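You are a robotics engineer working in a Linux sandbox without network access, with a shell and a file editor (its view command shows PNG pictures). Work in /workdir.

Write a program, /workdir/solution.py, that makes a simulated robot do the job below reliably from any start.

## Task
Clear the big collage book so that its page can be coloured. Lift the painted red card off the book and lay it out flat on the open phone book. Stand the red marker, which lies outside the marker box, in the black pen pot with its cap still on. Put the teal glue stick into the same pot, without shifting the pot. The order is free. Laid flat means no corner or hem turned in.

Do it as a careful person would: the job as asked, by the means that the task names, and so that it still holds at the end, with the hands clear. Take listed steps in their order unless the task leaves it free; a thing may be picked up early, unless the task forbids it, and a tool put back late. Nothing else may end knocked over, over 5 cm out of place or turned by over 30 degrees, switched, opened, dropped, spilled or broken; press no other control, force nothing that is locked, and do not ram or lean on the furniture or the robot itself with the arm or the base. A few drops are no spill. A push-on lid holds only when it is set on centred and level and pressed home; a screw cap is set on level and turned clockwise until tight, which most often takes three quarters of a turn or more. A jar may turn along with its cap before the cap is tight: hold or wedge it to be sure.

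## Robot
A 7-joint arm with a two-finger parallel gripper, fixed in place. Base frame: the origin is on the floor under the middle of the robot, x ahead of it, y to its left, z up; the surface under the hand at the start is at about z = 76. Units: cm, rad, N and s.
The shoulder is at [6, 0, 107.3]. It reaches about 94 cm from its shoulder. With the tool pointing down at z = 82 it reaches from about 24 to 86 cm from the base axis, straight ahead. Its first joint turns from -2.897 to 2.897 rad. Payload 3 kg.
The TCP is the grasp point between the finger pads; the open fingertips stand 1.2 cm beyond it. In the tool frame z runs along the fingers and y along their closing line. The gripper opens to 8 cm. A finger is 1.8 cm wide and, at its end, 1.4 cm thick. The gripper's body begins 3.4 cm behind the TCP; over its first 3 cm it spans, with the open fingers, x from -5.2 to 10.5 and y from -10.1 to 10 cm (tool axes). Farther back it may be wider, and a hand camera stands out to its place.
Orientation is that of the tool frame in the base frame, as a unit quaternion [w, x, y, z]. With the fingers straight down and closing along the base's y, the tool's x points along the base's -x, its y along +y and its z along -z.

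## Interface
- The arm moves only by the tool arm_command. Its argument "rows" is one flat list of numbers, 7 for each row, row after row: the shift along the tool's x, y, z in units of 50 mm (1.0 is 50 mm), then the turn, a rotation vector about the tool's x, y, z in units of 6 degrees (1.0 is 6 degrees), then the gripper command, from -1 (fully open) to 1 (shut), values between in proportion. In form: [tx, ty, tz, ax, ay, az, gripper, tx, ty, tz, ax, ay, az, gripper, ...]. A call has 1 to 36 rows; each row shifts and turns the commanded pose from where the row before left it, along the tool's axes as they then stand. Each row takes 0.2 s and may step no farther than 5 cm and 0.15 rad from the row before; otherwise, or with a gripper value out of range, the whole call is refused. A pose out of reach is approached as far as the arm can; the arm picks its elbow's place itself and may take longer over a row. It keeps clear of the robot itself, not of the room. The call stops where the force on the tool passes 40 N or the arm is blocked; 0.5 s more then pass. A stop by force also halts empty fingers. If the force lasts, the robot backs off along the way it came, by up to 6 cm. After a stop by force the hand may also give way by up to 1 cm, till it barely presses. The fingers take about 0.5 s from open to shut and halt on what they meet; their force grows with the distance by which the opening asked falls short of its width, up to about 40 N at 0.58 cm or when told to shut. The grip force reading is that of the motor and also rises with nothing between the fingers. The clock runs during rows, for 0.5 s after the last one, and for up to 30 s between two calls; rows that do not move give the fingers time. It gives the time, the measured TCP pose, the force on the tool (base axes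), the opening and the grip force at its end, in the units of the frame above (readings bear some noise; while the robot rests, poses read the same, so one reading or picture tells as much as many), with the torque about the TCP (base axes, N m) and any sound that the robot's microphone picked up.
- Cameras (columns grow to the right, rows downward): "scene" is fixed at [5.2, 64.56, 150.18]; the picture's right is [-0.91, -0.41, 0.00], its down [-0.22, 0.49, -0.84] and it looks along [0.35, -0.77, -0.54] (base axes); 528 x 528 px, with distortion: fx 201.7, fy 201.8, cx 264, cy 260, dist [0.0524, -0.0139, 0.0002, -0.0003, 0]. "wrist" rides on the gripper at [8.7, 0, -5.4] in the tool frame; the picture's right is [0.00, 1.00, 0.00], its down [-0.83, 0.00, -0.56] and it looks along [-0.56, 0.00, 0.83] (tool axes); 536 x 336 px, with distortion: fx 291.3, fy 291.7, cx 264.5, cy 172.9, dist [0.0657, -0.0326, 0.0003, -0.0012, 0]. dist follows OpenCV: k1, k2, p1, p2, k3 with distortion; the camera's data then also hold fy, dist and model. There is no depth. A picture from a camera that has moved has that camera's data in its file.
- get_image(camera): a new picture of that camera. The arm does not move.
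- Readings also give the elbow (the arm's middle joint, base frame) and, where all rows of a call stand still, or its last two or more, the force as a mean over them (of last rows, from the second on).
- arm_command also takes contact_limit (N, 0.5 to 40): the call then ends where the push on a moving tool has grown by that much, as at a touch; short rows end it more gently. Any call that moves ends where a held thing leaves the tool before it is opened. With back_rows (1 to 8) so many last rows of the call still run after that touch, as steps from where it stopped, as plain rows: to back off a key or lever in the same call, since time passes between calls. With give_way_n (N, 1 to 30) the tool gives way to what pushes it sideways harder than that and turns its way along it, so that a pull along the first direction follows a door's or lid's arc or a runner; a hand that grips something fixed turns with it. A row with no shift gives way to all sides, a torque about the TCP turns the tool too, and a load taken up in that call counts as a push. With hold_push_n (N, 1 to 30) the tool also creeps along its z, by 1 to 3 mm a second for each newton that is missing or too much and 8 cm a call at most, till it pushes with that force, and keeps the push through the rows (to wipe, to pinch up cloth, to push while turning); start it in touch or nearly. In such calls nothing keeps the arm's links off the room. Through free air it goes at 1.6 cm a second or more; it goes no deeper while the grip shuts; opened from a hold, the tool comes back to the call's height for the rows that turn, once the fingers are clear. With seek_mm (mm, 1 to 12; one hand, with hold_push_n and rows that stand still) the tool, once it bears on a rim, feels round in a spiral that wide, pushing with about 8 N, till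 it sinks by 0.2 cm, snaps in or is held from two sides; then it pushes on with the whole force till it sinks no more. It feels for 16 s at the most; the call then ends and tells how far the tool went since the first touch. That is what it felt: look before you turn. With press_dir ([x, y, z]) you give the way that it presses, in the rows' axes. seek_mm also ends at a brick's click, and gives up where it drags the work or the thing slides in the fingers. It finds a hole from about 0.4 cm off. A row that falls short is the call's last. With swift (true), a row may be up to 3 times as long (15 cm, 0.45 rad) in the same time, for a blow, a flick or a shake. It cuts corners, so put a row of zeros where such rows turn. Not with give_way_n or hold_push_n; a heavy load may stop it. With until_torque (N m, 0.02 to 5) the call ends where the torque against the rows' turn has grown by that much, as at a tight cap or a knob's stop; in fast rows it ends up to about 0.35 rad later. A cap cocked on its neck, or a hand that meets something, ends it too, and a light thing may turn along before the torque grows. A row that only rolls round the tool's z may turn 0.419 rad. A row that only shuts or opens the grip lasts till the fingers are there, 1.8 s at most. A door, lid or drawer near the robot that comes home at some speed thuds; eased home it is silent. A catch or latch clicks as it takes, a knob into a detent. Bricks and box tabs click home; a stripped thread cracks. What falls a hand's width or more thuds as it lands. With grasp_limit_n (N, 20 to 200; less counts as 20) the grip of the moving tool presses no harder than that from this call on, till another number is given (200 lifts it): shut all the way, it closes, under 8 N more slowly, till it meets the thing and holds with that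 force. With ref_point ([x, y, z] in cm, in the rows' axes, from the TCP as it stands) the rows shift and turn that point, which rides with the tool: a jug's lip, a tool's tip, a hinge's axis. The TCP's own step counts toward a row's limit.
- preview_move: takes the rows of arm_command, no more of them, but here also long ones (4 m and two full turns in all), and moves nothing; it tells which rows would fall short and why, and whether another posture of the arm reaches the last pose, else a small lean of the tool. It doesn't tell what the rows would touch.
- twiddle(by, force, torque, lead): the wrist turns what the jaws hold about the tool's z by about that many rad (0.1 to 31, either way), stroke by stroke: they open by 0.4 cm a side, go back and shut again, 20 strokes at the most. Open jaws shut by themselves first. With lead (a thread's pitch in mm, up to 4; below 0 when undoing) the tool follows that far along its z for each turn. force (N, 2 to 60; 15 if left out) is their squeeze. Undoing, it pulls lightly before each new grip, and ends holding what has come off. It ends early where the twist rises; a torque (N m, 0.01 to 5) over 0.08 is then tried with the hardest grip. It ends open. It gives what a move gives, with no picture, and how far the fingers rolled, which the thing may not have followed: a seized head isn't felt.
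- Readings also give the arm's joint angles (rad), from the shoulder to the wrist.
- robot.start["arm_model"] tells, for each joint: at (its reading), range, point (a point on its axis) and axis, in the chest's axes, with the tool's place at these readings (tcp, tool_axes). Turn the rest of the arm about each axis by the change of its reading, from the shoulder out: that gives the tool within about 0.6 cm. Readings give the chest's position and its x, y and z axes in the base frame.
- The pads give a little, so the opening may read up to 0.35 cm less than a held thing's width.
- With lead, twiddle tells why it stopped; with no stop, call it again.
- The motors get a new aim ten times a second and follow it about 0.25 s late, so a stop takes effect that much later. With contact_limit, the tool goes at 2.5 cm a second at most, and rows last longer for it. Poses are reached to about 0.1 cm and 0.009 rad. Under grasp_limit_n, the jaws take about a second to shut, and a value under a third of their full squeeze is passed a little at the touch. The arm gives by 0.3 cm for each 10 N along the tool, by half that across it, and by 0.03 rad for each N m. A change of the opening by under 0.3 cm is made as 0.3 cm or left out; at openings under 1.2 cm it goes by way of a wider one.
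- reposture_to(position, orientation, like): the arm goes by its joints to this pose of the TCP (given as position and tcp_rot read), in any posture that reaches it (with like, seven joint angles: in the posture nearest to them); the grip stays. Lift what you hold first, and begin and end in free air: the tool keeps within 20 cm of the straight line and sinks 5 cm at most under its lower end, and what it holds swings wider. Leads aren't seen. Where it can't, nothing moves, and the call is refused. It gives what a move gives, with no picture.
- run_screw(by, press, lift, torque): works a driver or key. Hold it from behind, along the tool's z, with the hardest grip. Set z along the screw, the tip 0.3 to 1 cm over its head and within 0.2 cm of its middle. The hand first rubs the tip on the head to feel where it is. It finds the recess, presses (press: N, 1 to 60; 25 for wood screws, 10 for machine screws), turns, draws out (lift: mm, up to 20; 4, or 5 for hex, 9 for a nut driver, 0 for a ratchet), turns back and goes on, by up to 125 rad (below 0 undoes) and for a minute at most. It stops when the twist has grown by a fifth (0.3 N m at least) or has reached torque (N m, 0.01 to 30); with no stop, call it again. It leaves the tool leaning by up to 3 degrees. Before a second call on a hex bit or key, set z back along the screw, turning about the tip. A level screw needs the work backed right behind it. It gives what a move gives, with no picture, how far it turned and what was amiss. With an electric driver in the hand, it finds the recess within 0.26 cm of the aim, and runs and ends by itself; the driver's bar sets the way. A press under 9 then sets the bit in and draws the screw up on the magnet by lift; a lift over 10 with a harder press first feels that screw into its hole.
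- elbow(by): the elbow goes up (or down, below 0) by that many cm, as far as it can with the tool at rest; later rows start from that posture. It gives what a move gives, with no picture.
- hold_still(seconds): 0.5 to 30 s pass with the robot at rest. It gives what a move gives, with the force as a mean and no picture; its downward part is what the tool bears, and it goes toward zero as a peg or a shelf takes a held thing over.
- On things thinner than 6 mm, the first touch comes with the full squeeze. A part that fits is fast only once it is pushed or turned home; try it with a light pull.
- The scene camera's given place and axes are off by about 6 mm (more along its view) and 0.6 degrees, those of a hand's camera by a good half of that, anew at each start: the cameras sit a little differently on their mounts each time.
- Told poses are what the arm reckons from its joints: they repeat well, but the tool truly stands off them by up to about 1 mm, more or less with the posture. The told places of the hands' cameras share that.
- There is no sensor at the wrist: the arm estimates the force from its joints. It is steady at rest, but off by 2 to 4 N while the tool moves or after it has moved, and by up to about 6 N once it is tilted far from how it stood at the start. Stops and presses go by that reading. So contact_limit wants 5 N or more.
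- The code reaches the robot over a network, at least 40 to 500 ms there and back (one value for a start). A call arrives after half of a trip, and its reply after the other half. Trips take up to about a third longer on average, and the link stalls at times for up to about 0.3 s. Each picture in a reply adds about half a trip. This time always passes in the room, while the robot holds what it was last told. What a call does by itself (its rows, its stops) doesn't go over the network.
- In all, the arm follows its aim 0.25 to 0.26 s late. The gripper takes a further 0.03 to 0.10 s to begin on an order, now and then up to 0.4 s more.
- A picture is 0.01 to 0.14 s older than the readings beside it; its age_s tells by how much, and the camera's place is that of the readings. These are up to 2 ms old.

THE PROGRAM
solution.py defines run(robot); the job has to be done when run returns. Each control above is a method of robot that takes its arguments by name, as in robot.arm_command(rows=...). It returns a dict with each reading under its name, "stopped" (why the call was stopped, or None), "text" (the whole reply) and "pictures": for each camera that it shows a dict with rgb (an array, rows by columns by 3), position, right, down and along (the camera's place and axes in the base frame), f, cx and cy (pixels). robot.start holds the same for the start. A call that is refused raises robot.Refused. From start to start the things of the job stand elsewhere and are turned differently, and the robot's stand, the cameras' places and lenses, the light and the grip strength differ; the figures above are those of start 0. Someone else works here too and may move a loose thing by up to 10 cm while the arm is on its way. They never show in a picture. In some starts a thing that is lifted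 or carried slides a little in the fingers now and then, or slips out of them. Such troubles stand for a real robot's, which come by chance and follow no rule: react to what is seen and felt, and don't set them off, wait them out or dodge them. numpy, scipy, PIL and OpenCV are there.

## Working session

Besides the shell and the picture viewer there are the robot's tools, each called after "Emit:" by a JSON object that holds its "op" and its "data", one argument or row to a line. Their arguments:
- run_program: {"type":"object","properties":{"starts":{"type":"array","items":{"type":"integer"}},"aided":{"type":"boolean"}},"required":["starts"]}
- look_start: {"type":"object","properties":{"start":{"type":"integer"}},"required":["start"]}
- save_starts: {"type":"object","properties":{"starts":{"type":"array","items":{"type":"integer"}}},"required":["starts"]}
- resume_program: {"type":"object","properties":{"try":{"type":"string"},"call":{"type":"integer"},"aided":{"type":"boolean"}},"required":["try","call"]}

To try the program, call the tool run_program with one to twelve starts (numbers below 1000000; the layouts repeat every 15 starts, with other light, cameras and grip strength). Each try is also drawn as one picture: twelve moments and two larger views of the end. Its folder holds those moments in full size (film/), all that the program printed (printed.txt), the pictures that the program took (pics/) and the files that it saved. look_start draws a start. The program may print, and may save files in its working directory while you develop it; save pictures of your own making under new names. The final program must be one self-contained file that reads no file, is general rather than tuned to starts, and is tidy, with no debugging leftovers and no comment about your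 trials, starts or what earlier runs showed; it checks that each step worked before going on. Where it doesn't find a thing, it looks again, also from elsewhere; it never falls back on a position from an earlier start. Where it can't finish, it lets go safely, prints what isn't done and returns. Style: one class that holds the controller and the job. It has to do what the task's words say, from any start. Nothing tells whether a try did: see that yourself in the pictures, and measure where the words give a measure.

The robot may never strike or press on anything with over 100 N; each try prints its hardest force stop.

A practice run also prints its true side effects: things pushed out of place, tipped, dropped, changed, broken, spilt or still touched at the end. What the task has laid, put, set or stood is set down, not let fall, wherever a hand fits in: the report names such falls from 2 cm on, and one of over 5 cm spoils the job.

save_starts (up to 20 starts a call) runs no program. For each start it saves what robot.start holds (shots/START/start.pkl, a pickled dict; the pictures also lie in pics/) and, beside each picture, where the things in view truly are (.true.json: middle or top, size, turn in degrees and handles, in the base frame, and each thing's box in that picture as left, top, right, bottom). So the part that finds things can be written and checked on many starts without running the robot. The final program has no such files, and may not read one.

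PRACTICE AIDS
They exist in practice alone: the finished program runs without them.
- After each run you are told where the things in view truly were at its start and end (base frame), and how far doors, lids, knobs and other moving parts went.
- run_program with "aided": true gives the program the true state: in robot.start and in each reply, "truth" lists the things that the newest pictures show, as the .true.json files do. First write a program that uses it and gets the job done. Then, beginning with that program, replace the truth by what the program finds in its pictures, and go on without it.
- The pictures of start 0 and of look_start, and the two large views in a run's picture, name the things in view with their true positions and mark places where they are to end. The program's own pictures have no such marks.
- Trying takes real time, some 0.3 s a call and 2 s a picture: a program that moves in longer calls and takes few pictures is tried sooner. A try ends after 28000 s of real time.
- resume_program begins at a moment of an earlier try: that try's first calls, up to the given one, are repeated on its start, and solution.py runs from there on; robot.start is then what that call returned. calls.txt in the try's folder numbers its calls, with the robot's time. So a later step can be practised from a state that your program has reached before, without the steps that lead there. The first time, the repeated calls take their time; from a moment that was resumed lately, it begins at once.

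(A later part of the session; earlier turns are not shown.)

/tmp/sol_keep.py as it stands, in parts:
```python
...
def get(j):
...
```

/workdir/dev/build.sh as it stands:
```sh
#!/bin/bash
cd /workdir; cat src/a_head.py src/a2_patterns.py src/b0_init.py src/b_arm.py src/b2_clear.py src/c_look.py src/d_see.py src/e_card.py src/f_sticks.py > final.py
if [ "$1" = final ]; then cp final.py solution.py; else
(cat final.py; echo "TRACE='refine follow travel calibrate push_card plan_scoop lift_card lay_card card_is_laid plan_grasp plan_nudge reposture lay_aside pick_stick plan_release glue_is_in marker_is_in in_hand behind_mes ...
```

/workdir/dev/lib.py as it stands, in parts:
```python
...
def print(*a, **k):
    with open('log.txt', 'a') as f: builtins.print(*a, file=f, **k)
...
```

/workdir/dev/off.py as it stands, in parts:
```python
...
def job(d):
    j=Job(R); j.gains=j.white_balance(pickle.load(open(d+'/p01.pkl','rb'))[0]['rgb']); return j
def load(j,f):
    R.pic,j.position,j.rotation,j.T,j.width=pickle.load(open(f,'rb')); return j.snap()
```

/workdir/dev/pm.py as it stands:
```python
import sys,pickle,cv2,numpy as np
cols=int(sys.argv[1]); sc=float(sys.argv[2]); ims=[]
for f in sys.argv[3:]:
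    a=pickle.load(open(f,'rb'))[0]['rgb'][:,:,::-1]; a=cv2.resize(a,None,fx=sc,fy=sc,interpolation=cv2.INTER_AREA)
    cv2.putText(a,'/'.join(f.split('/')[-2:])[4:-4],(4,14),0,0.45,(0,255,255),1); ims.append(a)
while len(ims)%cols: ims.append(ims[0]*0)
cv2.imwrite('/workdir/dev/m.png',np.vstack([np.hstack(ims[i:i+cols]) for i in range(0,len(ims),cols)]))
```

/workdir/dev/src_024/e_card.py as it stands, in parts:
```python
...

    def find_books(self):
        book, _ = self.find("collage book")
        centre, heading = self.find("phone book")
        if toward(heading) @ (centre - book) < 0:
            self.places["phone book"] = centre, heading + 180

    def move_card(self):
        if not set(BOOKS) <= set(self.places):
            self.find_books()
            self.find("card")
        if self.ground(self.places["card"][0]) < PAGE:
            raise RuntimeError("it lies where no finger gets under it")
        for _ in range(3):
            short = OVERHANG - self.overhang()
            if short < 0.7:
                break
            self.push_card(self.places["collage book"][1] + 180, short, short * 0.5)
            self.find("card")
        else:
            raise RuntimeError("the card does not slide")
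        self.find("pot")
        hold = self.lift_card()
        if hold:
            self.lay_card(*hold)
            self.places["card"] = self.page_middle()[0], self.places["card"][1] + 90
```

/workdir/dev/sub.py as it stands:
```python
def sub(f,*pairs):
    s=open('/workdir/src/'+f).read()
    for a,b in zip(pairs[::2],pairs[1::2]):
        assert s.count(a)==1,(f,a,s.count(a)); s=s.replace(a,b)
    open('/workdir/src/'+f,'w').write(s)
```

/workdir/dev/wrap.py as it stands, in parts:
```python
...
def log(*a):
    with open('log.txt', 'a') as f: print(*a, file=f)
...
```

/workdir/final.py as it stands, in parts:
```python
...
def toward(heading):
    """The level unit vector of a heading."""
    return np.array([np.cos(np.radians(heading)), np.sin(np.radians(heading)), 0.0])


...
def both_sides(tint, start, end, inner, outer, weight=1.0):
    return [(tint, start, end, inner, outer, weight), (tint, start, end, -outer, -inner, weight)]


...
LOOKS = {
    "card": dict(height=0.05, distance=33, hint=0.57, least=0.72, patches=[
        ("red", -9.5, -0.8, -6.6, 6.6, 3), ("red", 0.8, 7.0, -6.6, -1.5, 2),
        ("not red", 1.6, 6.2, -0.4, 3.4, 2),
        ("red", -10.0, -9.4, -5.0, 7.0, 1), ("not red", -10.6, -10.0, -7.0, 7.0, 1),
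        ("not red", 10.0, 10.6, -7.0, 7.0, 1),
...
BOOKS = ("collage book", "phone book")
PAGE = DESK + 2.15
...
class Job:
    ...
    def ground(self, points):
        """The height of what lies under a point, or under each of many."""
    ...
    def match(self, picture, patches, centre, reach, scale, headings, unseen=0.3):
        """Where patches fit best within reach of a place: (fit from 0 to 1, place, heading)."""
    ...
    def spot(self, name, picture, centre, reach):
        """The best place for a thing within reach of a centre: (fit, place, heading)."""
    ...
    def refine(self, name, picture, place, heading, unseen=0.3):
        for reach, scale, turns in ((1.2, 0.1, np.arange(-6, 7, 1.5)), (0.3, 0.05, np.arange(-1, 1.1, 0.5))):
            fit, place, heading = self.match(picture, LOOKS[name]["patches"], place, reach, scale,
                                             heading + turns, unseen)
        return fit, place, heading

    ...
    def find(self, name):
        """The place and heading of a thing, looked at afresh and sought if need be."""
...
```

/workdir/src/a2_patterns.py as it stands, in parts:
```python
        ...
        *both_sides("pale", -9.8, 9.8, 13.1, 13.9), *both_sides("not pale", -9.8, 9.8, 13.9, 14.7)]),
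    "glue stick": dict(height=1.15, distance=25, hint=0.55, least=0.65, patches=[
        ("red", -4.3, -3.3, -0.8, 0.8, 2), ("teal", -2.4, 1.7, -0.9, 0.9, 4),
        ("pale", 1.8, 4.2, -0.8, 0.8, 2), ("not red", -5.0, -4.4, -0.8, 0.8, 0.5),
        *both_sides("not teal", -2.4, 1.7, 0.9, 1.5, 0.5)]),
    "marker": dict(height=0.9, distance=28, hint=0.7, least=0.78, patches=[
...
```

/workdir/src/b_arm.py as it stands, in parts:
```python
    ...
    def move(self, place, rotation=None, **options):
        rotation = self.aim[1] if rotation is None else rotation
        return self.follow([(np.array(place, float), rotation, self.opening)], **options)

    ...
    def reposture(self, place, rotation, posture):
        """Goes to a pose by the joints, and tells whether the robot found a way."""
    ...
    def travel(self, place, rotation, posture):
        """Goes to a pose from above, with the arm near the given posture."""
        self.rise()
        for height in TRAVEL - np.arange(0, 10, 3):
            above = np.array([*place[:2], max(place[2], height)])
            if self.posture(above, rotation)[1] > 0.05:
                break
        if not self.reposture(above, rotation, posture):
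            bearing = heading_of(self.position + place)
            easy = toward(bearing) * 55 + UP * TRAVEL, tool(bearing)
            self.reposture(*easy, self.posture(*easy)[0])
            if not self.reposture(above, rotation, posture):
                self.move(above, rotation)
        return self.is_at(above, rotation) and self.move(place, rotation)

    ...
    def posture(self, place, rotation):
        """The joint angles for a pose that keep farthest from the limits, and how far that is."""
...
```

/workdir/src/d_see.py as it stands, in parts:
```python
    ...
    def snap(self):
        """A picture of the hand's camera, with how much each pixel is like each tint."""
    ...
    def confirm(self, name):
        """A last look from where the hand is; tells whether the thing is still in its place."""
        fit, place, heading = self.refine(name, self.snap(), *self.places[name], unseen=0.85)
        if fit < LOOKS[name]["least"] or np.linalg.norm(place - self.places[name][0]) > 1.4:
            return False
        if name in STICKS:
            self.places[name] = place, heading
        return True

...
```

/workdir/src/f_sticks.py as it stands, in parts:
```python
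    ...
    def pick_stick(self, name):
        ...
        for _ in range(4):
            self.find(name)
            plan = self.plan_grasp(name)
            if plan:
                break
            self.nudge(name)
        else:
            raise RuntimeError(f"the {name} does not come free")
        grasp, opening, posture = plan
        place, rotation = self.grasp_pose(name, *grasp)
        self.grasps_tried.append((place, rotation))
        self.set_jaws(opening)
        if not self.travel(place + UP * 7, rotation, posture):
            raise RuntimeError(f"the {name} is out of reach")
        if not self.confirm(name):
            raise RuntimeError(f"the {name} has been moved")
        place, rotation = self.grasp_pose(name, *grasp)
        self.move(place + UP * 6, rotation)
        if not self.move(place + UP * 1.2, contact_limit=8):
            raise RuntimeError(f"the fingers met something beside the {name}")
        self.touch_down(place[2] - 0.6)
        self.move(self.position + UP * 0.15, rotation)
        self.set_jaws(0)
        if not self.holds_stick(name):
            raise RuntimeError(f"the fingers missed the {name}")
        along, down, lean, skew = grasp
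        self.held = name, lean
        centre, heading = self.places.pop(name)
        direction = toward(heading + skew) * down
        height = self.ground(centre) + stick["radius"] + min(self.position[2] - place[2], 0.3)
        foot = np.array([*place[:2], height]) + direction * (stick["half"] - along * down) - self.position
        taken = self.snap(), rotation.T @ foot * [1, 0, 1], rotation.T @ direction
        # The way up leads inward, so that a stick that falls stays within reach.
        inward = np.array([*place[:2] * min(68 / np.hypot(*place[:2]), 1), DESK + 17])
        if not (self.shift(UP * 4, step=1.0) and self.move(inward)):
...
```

```bash
cd /workdir; cat dev/off.py | head -40; cat dev/t12.py | head -40; python3 - <<'E'
import pickle
p=pickle.load(open('/workdir/runs/030_start64/p48.pkl','rb'))
print(p[3].get('teal glue stick'), p[1], p[4])
p=pickle.load(open('/workdir/runs/024_start76/p12.pkl','rb')); print(p[3])
E
python3 dev/pm.py 2 1 runs/030_start64/p48.pkl runs/030_start77/p42.pkl
```

```text
import sys,pickle,time,glob,re,numpy as np
sys.path.insert(0,'/workdir'); from final import *
np.set_printoptions(precision=2,suppress=True,linewidth=170)
class R:
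    start=pickle.load(open('/workdir/shots/0/start.pkl','rb'))
    def get_image(camera): return {'pictures':{'wrist':R.pic}}
def job(d):
    j=Job(R); j.gains=j.white_balance(pickle.load(open(d+'/p01.pkl','rb'))[0]['rgb']); return j
def load(j,f):
    R.pic,j.position,j.rotation,j.T,j.width=pickle.load(open(f,'rb')); return j.snap()
exec(open('/workdir/dev/off.py').read())
for d in sys.argv[1:]:
    j=job(d); T=open(d+'/log.txt').read()
    for l in T.splitlines():
        m=re.search(r'p(\d+) pick_stick \((glue stick)\) -> \((?:pic )?\[(.*?)\] \[(.*?)\]',l)
        if not m: continue
        n=int(m[1]); name=m[2]; foot=np.array(m[3].split(),float); di=np.array(m[4].split(),float); di/=np.linalg.norm(di)
        j.camera_error=np.array(re.search(r'calibrate.*\[(.*)\]',T)[1].split(),float)
        first=load(j,f'{d}/p{n:02d}.pkl'); s=f'{d[5:]} w{j.width:.2f} z{j.position[2]:.2f}'
        for k in (1,2):
            p=load(j,f'{d}/p{n+k:02d}.pkl')
            try: f,w=j.in_hand(name,p,first,foot,di)
            except RuntimeError as e: s+=' lost'; break
            c=f-4.35*w
            s+=f' | w{j.width:.2f} piv {np.degrees(np.arcsin(np.cross(w,di)[1])):3.0f} c {c[0]:.1f} {c[2]:.1f}'
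            if 'teal glue stick' in j.T: t=j.rotation.T@(j.T['teal glue stick']['centre']-j.position); s+=f' T {t[0]:.1f} {t[2]:.1f}'
        print(s)
{'name': 'teal glue stick', 'centre': [61.6, 22.4, 78.0], 'size': [2.0, 2.0, 6.2], 'yaw': 157.0, 'tilt': 90, 'foot_top_z': [76.6, 79.4]} [66.85 24.47 94.6 ] 7.99
{}
```

View /workdir/dev/m.png

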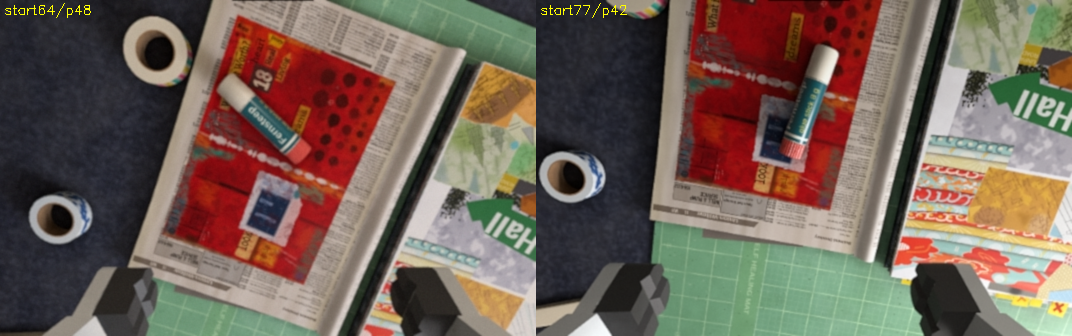

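```bash
cd /workdir; cat > dev/t13.py <<'E'
exec(open('/workdir/dev/off.py').read())
from multiprocessing import Pool
N='glue stick'
base=LOOKS[N]['patches']
V={'old':base,'nopatch':[p for p in base if p[0]!='not red'],
   'tp':[("red", -4.3, -3.3, -0.8, 0.8, 2), ("teal", -2.4, 1.7, -0.9, 0.9, 3),("teal or pale", -3.0, 4.2, -0.8, 0.8, 2),
        ("pale", 1.8, 4.2, -0.8, 0.8, 2), *both_sides("not teal", -2.4, 1.7, 0.9, 1.5, 0.5)]}
def one(f):
    d=f.rsplit('/',1)[0]; j=job(d); p=load(j,f)
    p['tints']['teal or pale']=np.minimum(p['tints']['teal']+p['tints']['pale'],1)
    al=np.array(p['along']); pos=np.array(p['position'])
    if al[2]>-.75 or j.width<3: return None
    c=pos+al*(78-pos[2])/al[2]; dist=np.linalg.norm(c-pos)
    if dist<20: return None
    t=j.T.get('teal glue stick'); out=[]
    for k,v in V.items():
        LOOKS[N]['patches']=v
        if t and t.get('tilt')==90: c[2]=t['centre'][2]+.15
        out.append(j.spot(N,p,c,dist*.7))
    return f,dist,t and t['centre'],out
if __name__=='__main__':
    fs=sorted(glob.glob('runs/030_*/p*.pkl'))[::2]+sorted(glob.glob('runs/028_*/p*.pkl'))+sorted(glob.glob('runs/024_*/p*.pkl'))
    with Pool(2) as P: R_=[r for r in P.map(one,fs,4) if r]
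    pickle.dump(R_,open('dev/t13.pkl','wb'))
E
time python3 dev/t13.py; cat > dev/t13b.py <<'E'
import pickle,numpy as np
R=pickle.load(open('/workdir/dev/t13.pkl','rb'))
off={0:(5,-15),2:(0,-5),3:(0,-5),4:(0,10),12:(5,-5),14:(0,5)}
for i in range(len(R[0][3])):
    for near in (1,0):
        T=[];F=[]
        for f,dist,t,out in R:
            if (dist<30)!=near: continue
            k=int(f.split('start')[1].split('/')[0])%15
            g=np.array(t[:2]) if t else np.add((83.6,23.8),off.get(k,(0,0)))
            fit,pl,h=out[i]
            (T if np.linalg.norm(pl[:2]-g)<2.5 else F).append((round(fit,2),f[5:-4]))
        T.sort();F.sort(reverse=True)
        print(i,'near' if near else 'far',len(T),len(F),'\n  true',[a for a,_ in T[:14]],T[0][1],'\n  false',[a for a,_ in F[:24]],[b for _,b in F[:5]])
E
python3 dev/t13b.py
```

```text
0 near 100 40 
  true [0.6, 0.62, 0.63, 0.63, 0.63, 0.64, 0.64, 0.64, 0.64, 0.65, 0.65, 0.65, 0.65, 0.65] 030_start64/p77 
  false [0.95, 0.9, 0.9, 0.89, 0.89, 0.53, 0.53, 0.53, 0.51, 0.51, 0.51, 0.51, 0.51, 0.5, 0.5, 0.49, 0.49, 0.49, 0.48, 0.48, 0.48, 0.47, 0.47, 0.47] ['024_start76/p23', '024_start76/p46', '024_start76/p41', '024_start76/p51', '024_start76/p36']
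0 far 128 235 
  true [0.43, 0.45, 0.45, 0.48, 0.49, 0.49, 0.51, 0.51, 0.51, 0.51, 0.52, 0.52, 0.53, 0.54] 030_start64/p156 
  false [0.87, 0.87, 0.87, 0.87, 0.87, 0.87, 0.87, 0.87, 0.87, 0.87, 0.87, 0.87, 0.87, 0.87, 0.87, 0.87, 0.85, 0.85, 0.64, 0.64, 0.63, 0.63, 0.62, 0.56] ['024_start76/p62', '024_start76/p55', '024_start76/p53', '024_start76/p52', '024_start76/p50']
1 near 100 40 
  true [0.69, 0.69, 0.7, 0.7, 0.7, 0.7, 0.7, 0.71, 0.71, 0.71, 0.71, 0.71, 0.71, 0.71] 028_start68/p28 
  false [0.95, 0.9, 0.89, 0.89, 0.89, 0.51, 0.51, 0.51, 0.5, 0.5, 0.5, 0.5, 0.49, 0.49, 0.49, 0.48, 0.48, 0.48, 0.48, 0.47, 0.47, 0.46, 0.46, 0.46] ['024_start76/p23', '024_start76/p41', '024_start76/p51', '024_start76/p46', '024_start76/p36']
1 far 128 235 
  true [0.41, 0.43, 0.46, 0.47, 0.49, 0.49, 0.5, 0.51, 0.51, 0.51, 0.51, 0.52, 0.52, 0.52] 030_start64/p156 
  false [0.88, 0.88, 0.88, 0.88, 0.88, 0.88, 0.87, 0.87, 0.87, 0.87, 0.87, 0.87, 0.87, 0.87, 0.87, 0.87, 0.86, 0.86, 0.62, 0.62, 0.62, 0.61, 0.61, 0.58] ['024_start76/p62', '024_start76/p55', '024_start76/p52', '024_start76/p43', '024_start76/p40']
2 near 100 40 
  true [0.73, 0.73, 0.73, 0.74, 0.74, 0.74, 0.74, 0.74, 0.74, 0.74, 0.74, 0.75, 0.75, 0.75] 028_start77/p32 
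  false [0.95, 0.9, 0.9, 0.9, 0.9, 0.55, 0.55, 0.55, 0.54, 0.54, 0.54, 0.54, 0.53, 0.53, 0.52, 0.52, 0.52, 0.51, 0.51, 0.5, 0.5, 0.5, 0.5, 0.49] ['024_start76/p23', '024_start76/p51', '024_start76/p46', '024_start76/p41', '024_start76/p36']
2 far 122 241 
  true [0.37, 0.49, 0.49, 0.5, 0.5, 0.51, 0.52, 0.52, 0.54, 0.54, 0.56, 0.56, 0.56, 0.56] 030_start64/p141 
  false [0.89, 0.89, 0.88, 0.88, 0.88, 0.88, 0.88, 0.88, 0.88, 0.88, 0.88, 0.88, 0.88, 0.88, 0.88, 0.88, 0.87, 0.87, 0.62, 0.62, 0.61, 0.61, 0.6, 0.6] ['024_start76/p43', '024_start76/p30', '024_start76/p62', '024_start76/p55', '024_start76/p53']
real	5m53.685s
user	11m19.169s
sys	0m16.009s
```

```bash
cd /workdir; python3 - <<'E'
exec(open('dev/sub.py').read())
sub('a2_patterns.py','''distance=25, hint=0.55, least=0.65, patches=[
        ("red", -4.3, -3.3, -0.8, 0.8, 2), ("teal", -2.4, 1.7, -0.9, 0.9, 4),
        ("pale", 1.8, 4.2, -0.8, 0.8, 2), ("not red", -5.0, -4.4, -0.8, 0.8, 0.5),
        *both_sides(''','''distance=25, hint=0.48, least=0.6, patches=[
        ("red", -4.3, -3.3, -0.8, 0.8, 2), ("teal", -2.4, 1.7, -0.9, 0.9, 4),
        ("pale", 1.8, 4.2, -0.8, 0.8, 2), *both_sides(''')
E
dev/build.sh; cat > dev/t14.py <<'E'
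exec(open('/workdir/dev/off.py').read())
from multiprocessing import Pool
def one(d):
    j=job(d); T=open(d+'/log.txt').read(); out=[]
    j.camera_error=np.array(re.search(r'calibrate.*\[(.*)\]',T)[1].split(),float)
    rng=np.random.default_rng(0)
    for m in re.finditer(r'p(\d+) refine \(([a-z ]+) pic \[(.*?)\] ([-\d.]+)\)',T):
        p=load(j,f'{d}/p{int(m[1]):02d}.pkl'); name=m[2]; pl=np.array(m[3].split(),float); h=float(m[4])
        def ev(pl):
            fit,q,_=j.refine(name,p,pl,h,unseen=.85); still=j.match(p,LOOKS[name]['patches'],pl,.5,.1,[h],.85)[0]
            return fit,np.linalg.norm(q-pl),still
        out.append((d[5:],name,0,*ev(pl)))
        for r in (2,3,5,8):
            for _ in range(3): out.append((d[5:],name,r,*ev(pl+toward(rng.uniform(0,360))*r)))
    return out
if __name__=='__main__':
    with Pool(2) as P: A=sum(P.map(one,sorted(glob.glob('runs/024_*')+glob.glob('runs/023_*')+glob.glob('runs/028_*')+glob.glob('runs/030_*'))),[])
    pickle.dump(A,open('dev/t14.pkl','wb'))
    for n in ('card','glue stick','marker'):
        for r in (0,2,3,5,8):
            a=np.array([x[3:] for x in A if x[1]==n and x[2]==r]); print(n,r,len(a),'fit',np.percentile(a[:,0],[0,5,50,95,100]),'d',np.percentile(a[:,1],[0,5,50,95,100]),'still',np.percentile(a[:,2],[0,5,50,95,100]))
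E
time python3 dev/t14.py
```

```text
card 0 64 fit [0.83 0.84 0.85 0.88 0.89] d [0.04 0.13 0.43 1.46 1.57] still [0.83 0.84 0.85 0.88 0.89]
card 2 192 fit [0.71 0.73 0.83 0.85 0.88] d [0.35 1.25 1.47 1.8  1.91] still [0.54 0.58 0.71 0.84 0.84]
card 3 192 fit [0.63 0.67 0.76 0.84 0.85] d [1.16 1.29 1.73 1.91 1.91] still [0.49 0.52 0.65 0.76 0.83]
card 5 192 fit [0.42 0.5  0.8  0.86 0.86] d [0.73 1.29 1.8  1.91 2.02] still [0.31 0.37 0.77 0.83 0.86]
card 8 192 fit [0.37 0.49 0.67 0.79 0.86] d [0.25 0.73 1.8  1.91 1.91] still [0.35 0.44 0.62 0.76 0.86]
glue stick 0 65 fit [0.4  0.74 0.85 0.88 0.89] d [0.04 0.08 0.3  0.72 0.93] still [0.38 0.74 0.85 0.88 0.89]
glue stick 2 195 fit [0.32 0.53 0.73 0.85 0.86] d [1.15 1.29 1.64 1.92 2.02] still [0.12 0.16 0.29 0.62 0.74]
glue stick 3 195 fit [0.12 0.24 0.38 0.64 0.77] d [0.13 0.69 1.8  2.02 2.02] still [0.07 0.09 0.27 0.43 0.68]
glue stick 5 195 fit [0.07 0.11 0.42 0.78 0.89] d [0.67 1.43 1.91 2.02 2.02] still [0.07 0.07 0.22 0.62 0.89]
glue stick 8 195 fit [0.07 0.09 0.69 0.87 0.89] d [0.75 1.17 1.52 2.02 2.02] still [0.07 0.07 0.45 0.86 0.88]
marker 0 28 fit [0.85 0.85 0.86 0.86 0.87] d [0.04 0.11 0.37 0.71 0.78] still [0.85 0.85 0.86 0.86 0.86]
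marker 2 84 fit [0.58 0.68 0.79 0.86 0.87] d [1.13 1.34 1.52 1.83 2.02] still [0.33 0.36 0.51 0.65 0.67]
marker 3 84 fit [0.35 0.4  0.54 0.68 0.69] d [1.13 1.14 1.86 1.94 2.02] still [0.24 0.34 0.4  0.61 0.62]
marker 5 84 fit [0.3  0.38 0.41 0.63 0.63] d [0.33 0.64 1.68 2.02 2.02] still [0.27 0.33 0.36 0.42 0.6 ]
marker 8 84 fit [0.34 0.36 0.43 0.73 0.76] d [0.83 1.08 1.73 1.94 2.02] still [0.26 0.29 0.39 0.61 0.68]
real	1m32.223s
user	2m57.377s
sys	0m1.073s
```

```bash
cd /workdir; python3 - <<'E'
import pickle,numpy as np
A=pickle.load(open('dev/t14.pkl','rb'))
for n,least in (('card',.72),('glue stick',.6),('marker',.78)):
    for r in (0,2,3,5,8):
        a=np.array([x[3:] for x in A if x[1]==n and x[2]==r])
        old=(a[:,0]<least)|(a[:,1]>1.4)
        new=(a[:,2]<least-.05)|(a[:,0]-a[:,2]>.04)
        both=(a[:,0]<least-.05)|((a[:,0]-a[:,2]>.02)&(a[:,1]>1.1))
        print(n,r,'old %.2f new %.2f both %.2f'%(old.mean(),new.mean(),both.mean()),np.sort(a[:,0]-a[:,2])[-4:].round(3) if r==0 else '')
E
```

```text
card 0 old 0.09 new 0.00 both 0.00 [0.008 0.008 0.008 0.009]
card 2 old 0.59 new 0.55 both 0.75 
card 3 old 0.96 new 0.95 both 0.99 
card 5 old 0.97 new 0.60 both 0.81 
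card 8 old 0.97 new 0.85 both 0.95 
glue stick 0 old 0.02 new 0.02 both 0.02 [0.021 0.023 0.025 0.038]
glue stick 2 old 0.90 new 1.00 both 1.00 
glue stick 3 old 0.98 new 1.00 both 1.00 
glue stick 5 old 0.99 new 0.99 both 0.99 
glue stick 8 old 0.78 new 0.67 both 0.69 
marker 0 old 0.00 new 0.00 both 0.00 [0.004 0.006 0.006 0.011]
marker 2 old 0.95 new 1.00 both 1.00 
marker 3 old 1.00 new 1.00 both 1.00 
marker 5 old 1.00 new 1.00 both 1.00 
marker 8 old 1.00 new 1.00 both 1.00 
```

```bash
cd /workdir; grep -l "has been moved" runs/*/log.txt | tr '\n' ' '; echo; python3 - <<'E'
import glob,re,numpy as np
for d in sorted(glob.glob('runs/0[12]*')):
    try: T=open(d+'/log.txt').read()
    except: continue
    out=[]
    for n in ('pot','phone book','collage book','marker'):
        P=[(float(m[1]),np.array(m[2].split(),float)) for m in re.finditer(r'spot '+n+r' \(([\d.]+) \[(.*?)\]',T)]
        least={'pot':.45,'phone book':.78,'collage book':.82,'marker':.78}[n]
        P=[p for f,p in P if f>least]
        if P and max(np.linalg.norm((p-P[0])[:2]) for p in P)>1.5: out.append((n,[p[:2].round(1).tolist() for p in P][:9]))
    if out: print(d[5:],out)
E
ls runs/024_start76 | grep -v pkl; cat runs/024_start76/printed.txt; grep -rl -i "someone\|moved by" runs/*/calls.txt runs/*/printed.txt | head
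```

```text
runs/027_start77/log.txt runs/027_start79/log.txt runs/030_start77/log.txt 
027_start74 [('marker', [[42.2, 59.9], [37.7, -14.8], [37.6, -14.5]])]
027_start77 [('marker', [[42.1, 49.8], [42.1, 49.8], [42.1, 49.8], [42.1, 49.8], [38.3, -14.6]])]
027_start79 [('marker', [[42.5, 64.7], [37.6, -14.9], [38.3, -18.4], [38.3, -18.6], [41.9, -14.2], [42.0, -14.2], [42.1, -14.2], [42.0, -14.2]])]
027_start83 [('marker', [[42.2, 54.8], [37.8, -14.7], [38.2, -14.5]])]
028_start73 [('pot', [[30.3, 18.6], [30.9, 19.2], [30.3, 19.2], [30.3, 19.2], [33.1, 14.4], [33.1, 14.4], [33.2, 14.4], [33.1, 14.4], [33.1, 14.4]])]
calls.txt
film
film.png
log.txt
pics
printed.txt
solution.py
Not done: the glue stick is not in the pot; there is no room to take the glue stick.
```

```bash
cd /workdir; python3 - <<'E'
exec(open('dev/sub.py').read())
sub('d_see.py','''        fit, place, heading = self.refine(name, self.snap(), *self.places[name], unseen=0.85)
        if fit < LOOKS[name]["least"] or np.linalg.norm(place - self.places[name][0]) > 1.4:
            return False
''','''        looks, picture, (known, known_heading) = LOOKS[name], self.snap(), self.places[name]
        fit, place, heading = self.refine(name, picture, known, known_heading, unseen=0.85)
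        unmoved = self.match(picture, looks["patches"], known, 0.5, 0.1, [known_heading], 0.85)[0]
        if fit < looks["least"] - 0.05 or fit > unmoved + 0.02 and np.linalg.norm(place - known) > 1.1:
            return False
''')
sub('f_sticks.py','''        if not self.confirm(name):
            raise RuntimeError(f"the {name} has been moved")
''','''        # Fingers that lean backward have the camera too low to tell.
        if lean >= 0 and not self.confirm(name):
            raise RuntimeError(f"the {name} has been moved")
''','''        grasp, opening, posture = plan
''','''        grasp, opening, posture = plan
        along, down, lean, skew = grasp
''','''        along, down, lean, skew = grasp
        self.held''','''        self.held''')
sub('b_arm.py','''            self.reposture(*easy, self.posture(*easy)[0])
''','''            self.move(easy[0])
            self.reposture(*easy, self.posture(*easy)[0])
''')
E
grep -h "   stop" runs/02[5-9]_*/log.txt runs/03*/log.txt | grep -v "grown\|contact" | cut -c1-200 | head -20; echo; grep -h "   stop" runs/024_*/log.txt | cut -c1-200 | head -12
```

```text
   stop 27 arm_command [82.34, 26.57, 77.8] [0.4, -1.1, 0.6] stopped in row 13: the force on the tool changed by as much as was ask
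   stop 31 arm_command [82.31, 26.58, 80.95] [1.8, 0.1, 1.7] stopped in row 4: the held thing left the tool; the commanded pose is 
   stop 48 arm_command [83.15, 26.2, 77.8] [-0.7, -0.9, 0.7] stopped in row 14: the force on the tool changed by as much as was ask
   stop 63 arm_command [83.23, 26.14, 79.31] [-0.6, -0.6, 1.5] stopped in row 19: the force on the tool changed by as much as was ask
   stop 77 arm_command [82.94, 25.68, 77.79] [0.5, -1.4, 0.3] stopped in row 14: the force on the tool changed by as much as was ask
   stop 92 arm_command [82.95, 25.57, 80.46] [-0.1, -1.3, -2.6] stopped in row 17: the force on the tool changed by as much as was ask
   stop 25 arm_command [82.92, 31.82, 77.79] [1.4, -0.5, 2.5] stopped in row 13: the force on the tool changed by as much as was ask
   stop 40 arm_command [83.0, 31.84, 80.19] [1.0, -0.3, -1.2] stopped in row 18: the force on the tool changed by as much as was ask
   stop 54 arm_command [82.98, 31.32, 77.78] [1.2, -0.3, 1.8] stopped in row 13: the force on the tool changed by as much as was ask
   stop 83 arm_command [82.9, 31.18, 77.76] [0.8, 0.7, 0.4] stopped in row 13: the force on the tool changed by as much as was ask
   stop 27 arm_command [82.41, 21.3, 77.85] [-1.2, -0.1, 1.6] stopped in row 14: the force on the tool changed by as much as was ask
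   stop 56 arm_command [82.42, 21.25, 77.82] [-1.1, 0.5, 0.9] stopped in row 12: the force on the tool changed by as much as was ask
   stop 85 arm_command [82.41, 21.12, 77.79] [0.2, 1.0, 0.2] stopped in row 13: the force on the tool changed by as much as was ask
   stop 27 arm_command [82.31, 26.58, 77.8] [-0.9, 1.1, -0.4] stopped in row 11: the force on the tool changed by as much as was ask
   stop 45 arm_command [82.34, 26.65, 78.49] [-1.7, 0.8, 0.0] stopped in row 21: the force on the tool changed by as much as was ask
   stop 59 arm_command [82.24, 26.72, 77.8] [-0.6, 0.1, -0.1] stopped in row 14: the force on the tool changed by as much as was ask
   stop 65 arm_command [82.21, 26.73, 103.79] [-0.8, -2.6, 0.3] stopped in row 7: the held thing left the tool; the commanded pose is 
   stop 83 arm_command [76.93, 22.73, 78.56] [-3.6, -2.8, 0.9] stopped in row 13: the force on the tool changed by as much as was ask
   stop 101 arm_command [77.01, 22.73, 79.0] [-0.4, -0.5, -2.2] stopped in row 21: the force on the tool changed by as much as was ask
   stop 115 arm_command [77.06, 21.57, 78.57] [-2.5, -1.6, 1.8] stopped in row 17: the force on the tool changed by as much as was ask

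   stop 30 arm_command [73.76, 39.53, 79.45] [-2.3, -2.7, 1.9] stopped in row 10: the force on the tool changed by as much as was ask
   stop 74 arm_command [82.62, 21.48, 77.89] [-3.6, -4.6, 2.4] stopped in row 13: the force on the tool changed by as much as was ask
   stop 114 arm_command [46.6, 54.81, 77.49] [-1.6, -1.6, 0.2] stopped in row 14: the force on the tool changed by as much as was ask
   stop 30 arm_command [73.6, 39.4, 79.34] [-1.3, -1.7, 2.5] stopped in row 10: the force on the tool changed by as much as was ask
   stop 74 arm_command [82.4, 21.56, 77.78] [-3.2, -2.5, 2.3] stopped in row 14: the force on the tool changed by as much as was ask
   stop 114 arm_command [46.21, 54.89, 77.34] [-0.5, -1.5, 2.9] stopped in row 15: the force on the tool changed by as much as was ask
   stop 30 arm_command [73.61, 44.53, 79.51] [-1.4, -2.6, 1.4] stopped in row 12: the force on the tool changed by as much as was ask
   stop 74 arm_command [82.42, 26.82, 77.81] [0.4, -1.4, 0.9] stopped in row 12: the force on the tool changed by as much as was ask
   stop 110 arm_command [46.22, 59.98, 77.38] [-2.0, -0.5, 0.4] stopped in row 15: the force on the tool changed by as much as was ask
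   stop 28 arm_command [79.05, 24.52, 79.37] [0.6, -0.7, -0.2] stopped in row 11: the force on the tool changed by as much as was ask
   stop 74 arm_command [87.61, 6.5, 77.86] [0.9, -1.3, 0.4] stopped in row 12: the force on the tool changed by as much as was ask
   stop 112 arm_command [51.46, 39.92, 77.4] [1.1, -0.7, 0.2] stopped in row 14: the force on the tool changed by as much as was ask
```

```bash
cd /workdir; grep "   stop" runs/0[23]*/log.txt | grep -v "changed by as much\|left the tool" | cut -c6-220 | head -20; f=$(grep -l "40 N\|passed" runs/02[7-9]*/log.txt runs/03*/log.txt | head -1); echo $f
```

```text
027_start74/log.txt:   stop 69 arm_command [42.02, -7.68, 77.54] [-1.0, 1.7, -0.3] stopped in row 4: the force on the tool passed its limit at 40 N (the 
027_start77/log.txt:   stop 63 arm_command [42.25, -7.75, 77.54] [-1.7, 2.7, 0.5] stopped in row 4: the force on the tool passed its limit at 40 N (the 
027_start77/log.txt:   stop 283 arm_command [42.22, -7.35, 77.25] [0.8, -1.4, 1.2] stopped in row 14: the force on the tool passed its limit at 40 N (the
027_start77/log.txt:   stop 439 arm_command [33.92, -15.98, 77.44] [-0.9, 1.3, 1.2] stopped in row 4: the force on the tool passed its limit at 40 N (the 
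027_start83/log.txt:   stop 155 arm_command [41.96, -13.43, 77.41] [-0.3, 1.6, -0.7] stopped in row 13: the force on the tool passed its limit at 40 N (the
028_start73/log.txt:   stop 216 arm_command [33.01, 34.18, 78.91] [-0.2, -0.7, 1.0] stopped in row 11: the force on the tool passed its limit at 40 N (the
030_start77/log.txt:   stop 84 arm_command [46.65, 27.11, 77.81] [-0.5, -0.6, 0.0] stopped in row 5: the force on the tool passed its limit at 40 N (the 
030_start77/log.txt:   stop 242 arm_command [28.84, 31.23, 77.55] [-0.8, 0.6, 0.9] stopped in row 15: the force on the tool passed its limit at 40 N (the
runs/027_start74/log.txt
```

```bash
cd /workdir; sed -n '80,87p;239,244p' runs/030_start77/calls.txt | cut -c1-330; grep -B4 -A3 "stop 242\|stop 84 " runs/030_start77/log.txt | cut -c1-250; sed -n '152,157p' runs/027_start83/calls.txt | cut -c1-300
```

```text
80 155.8 s arm_command
81 158.1 s reposture_to
82 159.9 s arm_command
83 161.0 s arm_command
84 162.8 s arm_command
85 164.6 s arm_command
86 166.8 s arm_command
87 168.3 s arm_command
239 504.5 s arm_command
240 507.0 s arm_command
241 510.5 s arm_command
242 511.3 s arm_command
243 512.7 s arm_command
244 512.8 s get_image
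   stop 74 arm_command [82.24, 16.13, 77.78] [-1.2, 0.9, -0.3] stopped in row 14: the force on the tool changed by as much as was ask
149s c74 p16 follow  -> False ([82.24 16.13 77.78] 3.29)
156s c80 p17 pick_stick (glue stick) -> (pic [4.59 0.   4.97] [ 0.74 -0.    0.67]) ([ 66.65  13.21 105.99] 1.83)
SCENE edge [46.51 29.45 78.15] 90.5
   stop 84 arm_command [46.65, 27.11, 77.81] [-0.5, -0.6, 0.0] stopped in row 5: the force on the tool passed its limit at 40 N (the 
163s c84 p17 follow  -> False ([46.65 27.11 77.81] 1.83)
      TRUE teal glue stick [46.2, 30.2, 77.0] 5.0 90  in tool 
172s c90 p18 spot glue stick (0.72 [46.22 30.27 77.15] 94.50)
--
      TRUE teal glue stick [31.1, 33.0, 77.0] 128.0 90  in tool 
494s c234 p38 spot glue stick (0.82 [31.06 33.19 77.15] 218.00)
494s c234 p38 plan_grasp (glue stick) -> ((2.70 -1 42 0) 4.20 [ 0.73  0.3   0.22  2.69 -2.72  0.6  -0.19]) 
503s c239 p39 refine (glue stick pic [31.06 33.19 77.15] 218.00) -> (0.82 [31.08 33.04 77.15] 217.50) 
   stop 242 arm_command [28.84, 31.23, 77.55] [-0.8, 0.6, 0.9] stopped in row 15: the force on the tool passed its limit at 40 N (the
510s c242 p39 follow  -> False ([28.84 31.23 77.55] 4.19)
517s c248 p40 pick_stick (glue stick) -> (pic [ 5.   -0.    5.19] [ 0.74 -0.    0.67]) ([ 28.9   31.3  105.97] 1.84)
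RESULT touch OK 1
152 244.2 s get_image
153 245.3 s arm_command
154 248.0 s arm_command
155 251.3 s arm_command
156 252.2 s arm_command
157 253.8 s arm_command
```

```bash
cd /workdir; python3 - <<'E'
exec(open('dev/sub.py').read())
sub('e_card.py','''    def find_books(self):
        book, _ = self.find("collage book")
        centre, heading = self.find("phone book")
        if toward(heading) @ (centre - book) < 0:
            self.places["phone book"] = centre, heading + 180

    def move_card(self):
        if not set(BOOKS) <= set(self.places):
            self.find_books()
            self.find("card")
        if self.ground(self.places["card"][0]) < PAGE:
''','''    def find_phone_book(self):
        """Finds the phone book, whose spine is on the side of the collage book."""
        centre, heading = self.find("phone book")
        if toward(heading) @ (centre - self.places["collage book"][0]) < 0:
            self.places["phone book"] = centre, heading + 180

    def move_card(self):
        if "collage book" not in self.places:
            self.find("collage book")
        if self.ground(self.find("card")[0]) < PAGE:
''','''        self.find("pot")
        hold''','''        self.find_phone_book()
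        self.find("pot")
        hold''')
E
dev/build.sh; awk 'length>110{print FILENAME": "FNR": "length}' src/*; cp -r src dev/src_032
```

```text
src/f_sticks.py: 63: 111
```

Emit:
{"op": "run_program", "data": {
  "starts": [84,85,86,87,88,89,90,91,92,93,94,95]
}}

```text
start 84: the program ran to its end; ended at 258 s after 137 calls; force stops 0; side effects: none; picture: runs/032_start84/film.png
truly, at the start (base frame, cm): painted red card middle [65.0, 38.2, 78.2], its own corners [[57.9, 48.1, 78.1], [58.0, 28.1, 78.1], [72.2, 28.3, 78.1], [72.0, 48.2, 78.1]], 100% lying open; open phone book top [65.1, 14.6, 77.0], turned -90.0 degrees; red marker middle [42.0, 55.0, 76.9], turned -87.0 degrees; teal glue stick middle [83.6, 23.8, 77.3], turned 153.0 degrees; pen pot middle [41.1, 26.5, 80.9], turned -83.0 degrees; striped paper tape middle [59.5, 2.3, 76.7], turned -90.0 degrees
truly, at the end (base frame, cm): painted red card middle [64.8, 13.9, 77.1], its own corners [[75.5, 20.0, 77.0], [55.6, 22.0, 77.0], [54.2, 7.9, 77.0], [74.1, 5.9, 77.0]], 100% lying open; open phone book top [65.1, 14.6, 77.0], turned -90.0 degrees; red marker middle [40.5, 28.2, 82.9], turned -143.0 degrees; teal glue stick middle [41.5, 26.0, 80.9], turned 95.0 degrees; pen pot middle [41.1, 26.5, 80.9], turned -83.0 degrees; top page of the phone book middle [65.1, 14.6, 77.0], its own corners [[51.4, 24.0, 77.0], [51.1, 5.4, 77.0], [78.8, 5.1, 77.0], [79.1, 23.7, 77.0]], 100% lying open; old phone book middle [65.5, 15.5, 77.0], turned -90.0 degrees; cap of the red marker middle [40.5, 28.2, 88.0], turned -143.0 degrees; knob of the teal glue stick middle [41.5, 26.0, 84.6], turned to 180.0 degrees (shut 0.0, open 720.0); striped paper tape middle [59.5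, 2.3, 76.7], turned -90.0 degrees; quilt page of the glue book middle [65.6, 38.6, 78.1], turned to -0.0 degrees (shut 0.0, open 180.0); second page of the glue book middle [65.6, 38.6, 78.0], turned to -0.0 degrees (shut 0.0, open 180.0); third page of the glue book middle [65.6, 38.6, 77.9], turned to -0.0 degrees (shut 0.0, open 180.0); green cutting mat middle [69.8, 35.0, 76.1], turned -90.0 degrees; big glue book middle [66.3, 38.7, 77.1], turned -90.0 degrees; cap of the teal glue stick middle [41.5, 26.0, 77.6], turned 95.0 degrees
truly, parts that move: quilt page of the glue book turns from 0 (shut) to 180 (open) degrees: -0 at the start, -0 to -0 on the way, -0 at the end; second page of the glue book turns from 0 (shut) to 180 (open) degrees: -0 at the start, -0 to -0 on the way, -0 at the end; third page of the glue book turns from 0 (shut) to 180 (open) degrees: -0 at the start, -0 to -0 on the way, -0 at the end; tuck flap of the marker box turns from 0 (shut) to 90 (open) degrees: 94 at the start, 94 to 94 on the way, 94 at the end; lid of the marker box turns from 0 (shut) to 180 (open) degrees: 74 at the start, 74 to 74.1 on the way, 74.1 at the end; knob of the teal glue stick turns from 0 (shut) to 720 (open) degrees: 180 at the start, 180 to 180 on the way, 180 at the end; knob of the plum glue stick turns from 0 (shut) to 720 (open) degrees: 180 at the start, 180 to 180 on the way, 180 at the end

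start 85: the program ran to its end; ended at 299 s after 139 calls; force stops 0; side effects: none; picture: runs/032_start85/film.png
truly, at the start (base frame, cm): painted red card middle [65.0, 38.2, 78.2], its own corners [[57.9, 48.1, 78.1], [58.0, 28.1, 78.1], [72.2, 28.3, 78.1], [72.0, 48.2, 78.1]], 100% lying open; open phone book top [65.1, 14.6, 77.0], turned -90.0 degrees; red marker middle [42.0, 55.0, 76.9], turned -87.0 degrees; pot top [35.3, 18.2, 76.4], turned 5.0 degrees; teal glue stick middle [83.6, 23.8, 77.3], turned 153.0 degrees; pen pot middle [35.3, 18.2, 80.9], turned 5.0 degrees; striped paper tape middle [59.5, 2.3, 76.7], turned -90.0 degrees
truly, at the end (base frame, cm): painted red card middle [64.8, 14.6, 77.1], its own corners [[74.8, 21.5, 77.0], [54.9, 21.8, 77.0], [54.7, 7.6, 77.0], [74.7, 7.4, 77.0]], 100% lying open; open phone book top [65.1, 14.6, 77.0], turned -90.0 degrees; red marker middle [35.0, 20.2, 82.9], turned -158.0 degrees; pot top [35.3, 18.2, 76.4], turned 5.0 degrees; teal glue stick middle [35.5, 17.9, 80.9], turned 109.0 degrees; pen pot middle [35.3, 18.2, 80.9], turned 5.0 degrees; top page of the phone book middle [65.1, 14.6, 77.0], its own corners [[51.4, 24.0, 77.0], [51.1, 5.4, 77.0], [78.8, 5.1, 77.0], [79.1, 23.7, 77.0]], 100% lying open; old phone book middle [65.5, 15.5, 77.0], turned -90.0 degrees; torn snippet of cream paper middle [66.9, 7.6, 77.0], its own corners [[66.2, 8.4, 77.0], [66.0, 7.3, 77.0], [67.6, 6.9, 77.0], [67.9, 8.0, 77.0]], 100% lying open; cap of the red marker middle [35.0, 20.2, 88.0], turned -158.0 degrees; quilt page of the glue book middle [65.6, 38.6, 78.1], turned to -0.0 degrees (shut 0.0, open 180.0); second page of the glue book middle [65.6, 38.6, 78.0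], turned to -0.0 degrees (shut 0.0, open 180.0); third page of the glue book middle [65.6, 38.6, 77.9], turned to -0.0 degrees (shut 0.0, open 180.0); striped paper tape middle [59.5, 2.3, 76.7], turned -90.0 degrees; green cutting mat middle [69.8, 35.0, 76.1], turned -90.0 degrees; knob of the teal glue stick middle [35.5, 17.9, 84.6], turned to 180.0 degrees (shut 0.0, open 720.0)
truly, parts that move: quilt page of the glue book turns from 0 (shut) to 180 (open) degrees: -0 at the start, -0 to -0 on the way, -0 at the end; second page of the glue book turns from 0 (shut) to 180 (open) degrees: -0 at the start, -0 to -0 on the way, -0 at the end; third page of the glue book turns from 0 (shut) to 180 (open) degrees: -0 at the start, -0 to -0 on the way, -0 at the end; tuck flap of the marker box turns from 0 (shut) to 90 (open) degrees: 94 at the start, 94 to 94 on the way, 94 at the end; lid of the marker box turns from 0 (shut) to 180 (open) degrees: 74 at the start, 74 to 74.1 on the way, 74.1 at the end; knob of the teal glue stick turns from 0 (shut) to 720 (open) degrees: 180 at the start, 180 to 180 on the way, 180 at the end; knob of the plum glue stick turns from 0 (shut) to 720 (open) degrees: 180 at the start, 180 to 180 on the way, 180 at the end

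start 86: the program ran to its end; ended at 298 s after 135 calls; force stops 0; side effects: none; picture: runs/032_start86/film.png
truly, at the start (base frame, cm): painted red card middle [65.0, 38.2, 78.2], its own corners [[57.8, 48.1, 78.1], [58.0, 28.1, 78.1], [72.2, 28.3, 78.1], [72.0, 48.3, 78.1]], 100% lying open; open phone book top [65.1, 14.6, 77.0], turned -90.0 degrees; red marker middle [41.9, 55.0, 76.9], turned -87.0 degrees; teal glue stick middle [83.6, 23.8, 77.3], turned 153.0 degrees; pen pot middle [39.7, 47.5, 80.9], turned -80.0 degrees; top page of the phone book middle [65.1, 14.6, 77.0], its own corners [[51.4, 24.1, 77.0], [51.1, 5.4, 77.0], [78.8, 5.1, 77.0], [79.1, 23.7, 77.0]], 100% lying open; striped paper tape middle [59.5, 2.3, 76.7], turned -90.0 degrees; old phone book middle [65.5, 15.5, 77.0], turned -90.0 degrees; torn snippet of cream paper middle [66.9, 7.6, 77.0], its own corners [[66.2, 8.4, 77.0], [66.0, 7.3, 77.0], [67.6, 6.9, 77.0], [67.9, 8.0, 77.0]], 100% lying open
truly, at the end (base frame, cm): painted red card middle [65.3, 14.1, 77.1], its own corners [[75.4, 21.1, 77.0], [55.4, 21.4, 77.0], [55.2, 7.2, 77.0], [75.2, 6.9, 77.0]], 100% lying open; open phone book top [65.1, 14.6, 77.0], turned -90.0 degrees; red marker middle [39.1, 49.4, 82.8], turned 61.0 degrees; pot top [39.7, 47.5, 76.4], turned -79.0 degrees; teal glue stick middle [40.1, 46.8, 80.9], turned 108.0 degrees; pen pot middle [39.7, 47.5, 80.9], turned -79.0 degrees; top page of the phone book middle [65.1, 14.6, 77.0], its own corners [[51.4, 24.1, 77.0], [51.1, 5.4, 77.0], [78.8, 5.1, 77.0], [79.1, 23.7, 77.0]], 100% lying open; old phone book middle [65.5, 15.5, 77.0], turned -90.0 degrees; striped paper tape middle [59.5, 2.3, 76.7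], turned -90.0 degrees; quilt page of the glue book middle [65.6, 38.7, 78.1], turned to -0.0 degrees (shut 0.0, open 180.0); second page of the glue book middle [65.6, 38.7, 78.0], turned to -0.0 degrees (shut 0.0, open 180.0); third page of the glue book middle [65.6, 38.7, 77.9], turned to -0.0 degrees (shut 0.0, open 180.0); green cutting mat middle [69.8, 35.0, 76.1], turned -90.0 degrees; big glue book middle [66.2, 38.7, 77.1], turned -90.0 degrees; tuck flap of the marker box middle [61.0, 46.2, 78.8], turned to 94.0 degrees (shut 0.0, open 90.0); blue paper tape middle [76.0, -2.0, 76.7], turned -90.0 degrees
truly, parts that move: quilt page of the glue book turns from 0 (shut) to 180 (open) degrees: -0 at the start, -0 to -0 on the way, -0 at the end; second page of the glue book turns from 0 (shut) to 180 (open) degrees: -0 at the start, -0 to -0 on the way, -0 at the end; third page of the glue book turns from 0 (shut) to 180 (open) degrees: -0 at the start, -0 to -0 on the way, -0 at the end; tuck flap of the marker box turns from 0 (shut) to 90 (open) degrees: 94 at the start, 94 to 94 on the way, 94 at the end; lid of the marker box turns from 0 (shut) to 180 (open) degrees: 74 at the start, 74 to 74.1 on the way, 74.1 at the end; knob of the teal glue stick turns from 0 (shut) to 720 (open) degrees: 180 at the start, 180 to 181 on the way, 180.7 at the end; knob of the plum glue stick turns from 0 (shut) to 720 (open) degrees: 180 at the start, 180 to 180 on the way, 180 at the end

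start 87: the program ran to its end; ended at 306 s after 135 calls; force stops 0; side effects: none; picture: runs/032_start87/film.png
truly, at the start (base frame, cm): painted red card middle [70.0, 33.2, 78.2], its own corners [[62.8, 43.1, 78.1], [63.0, 23.1, 78.1], [77.2, 23.3, 78.1], [77.0, 43.3, 78.1]], 100% lying open; open phone book top [70.1, 9.6, 77.0], turned -90.0 degrees; red marker middle [46.9, 50.0, 76.9], turned -87.0 degrees; pot top [45.8, 15.8, 76.4], turned 27.0 degrees; teal glue stick middle [88.6, 18.8, 77.3], turned 153.0 degrees; pen pot middle [45.8, 15.8, 80.9], turned 27.0 degrees; cap of the green marker middle [57.6, 45.9, 79.0], turned -179.0 degrees; cap of the red marker middle [52.0, 50.0, 77.1], turned -87.0 degrees; cap of the blue marker middle [59.4, 46.0, 79.0], turned 0.0 degrees; green marker middle [57.5, 51.0, 78.9], turned -179.0 degrees; cap of the orange marker middle [61.2, 46.0, 79.0], turned 1.0 degrees; blue marker middle [59.3, 51.1, 79.0], turned 0.0 degrees; cap of the purple marker middle [63.2, 46.0, 79.0], turned -179.0 degrees; orange marker middle [61.1, 51.1, 78.9], turned 1.0 degrees
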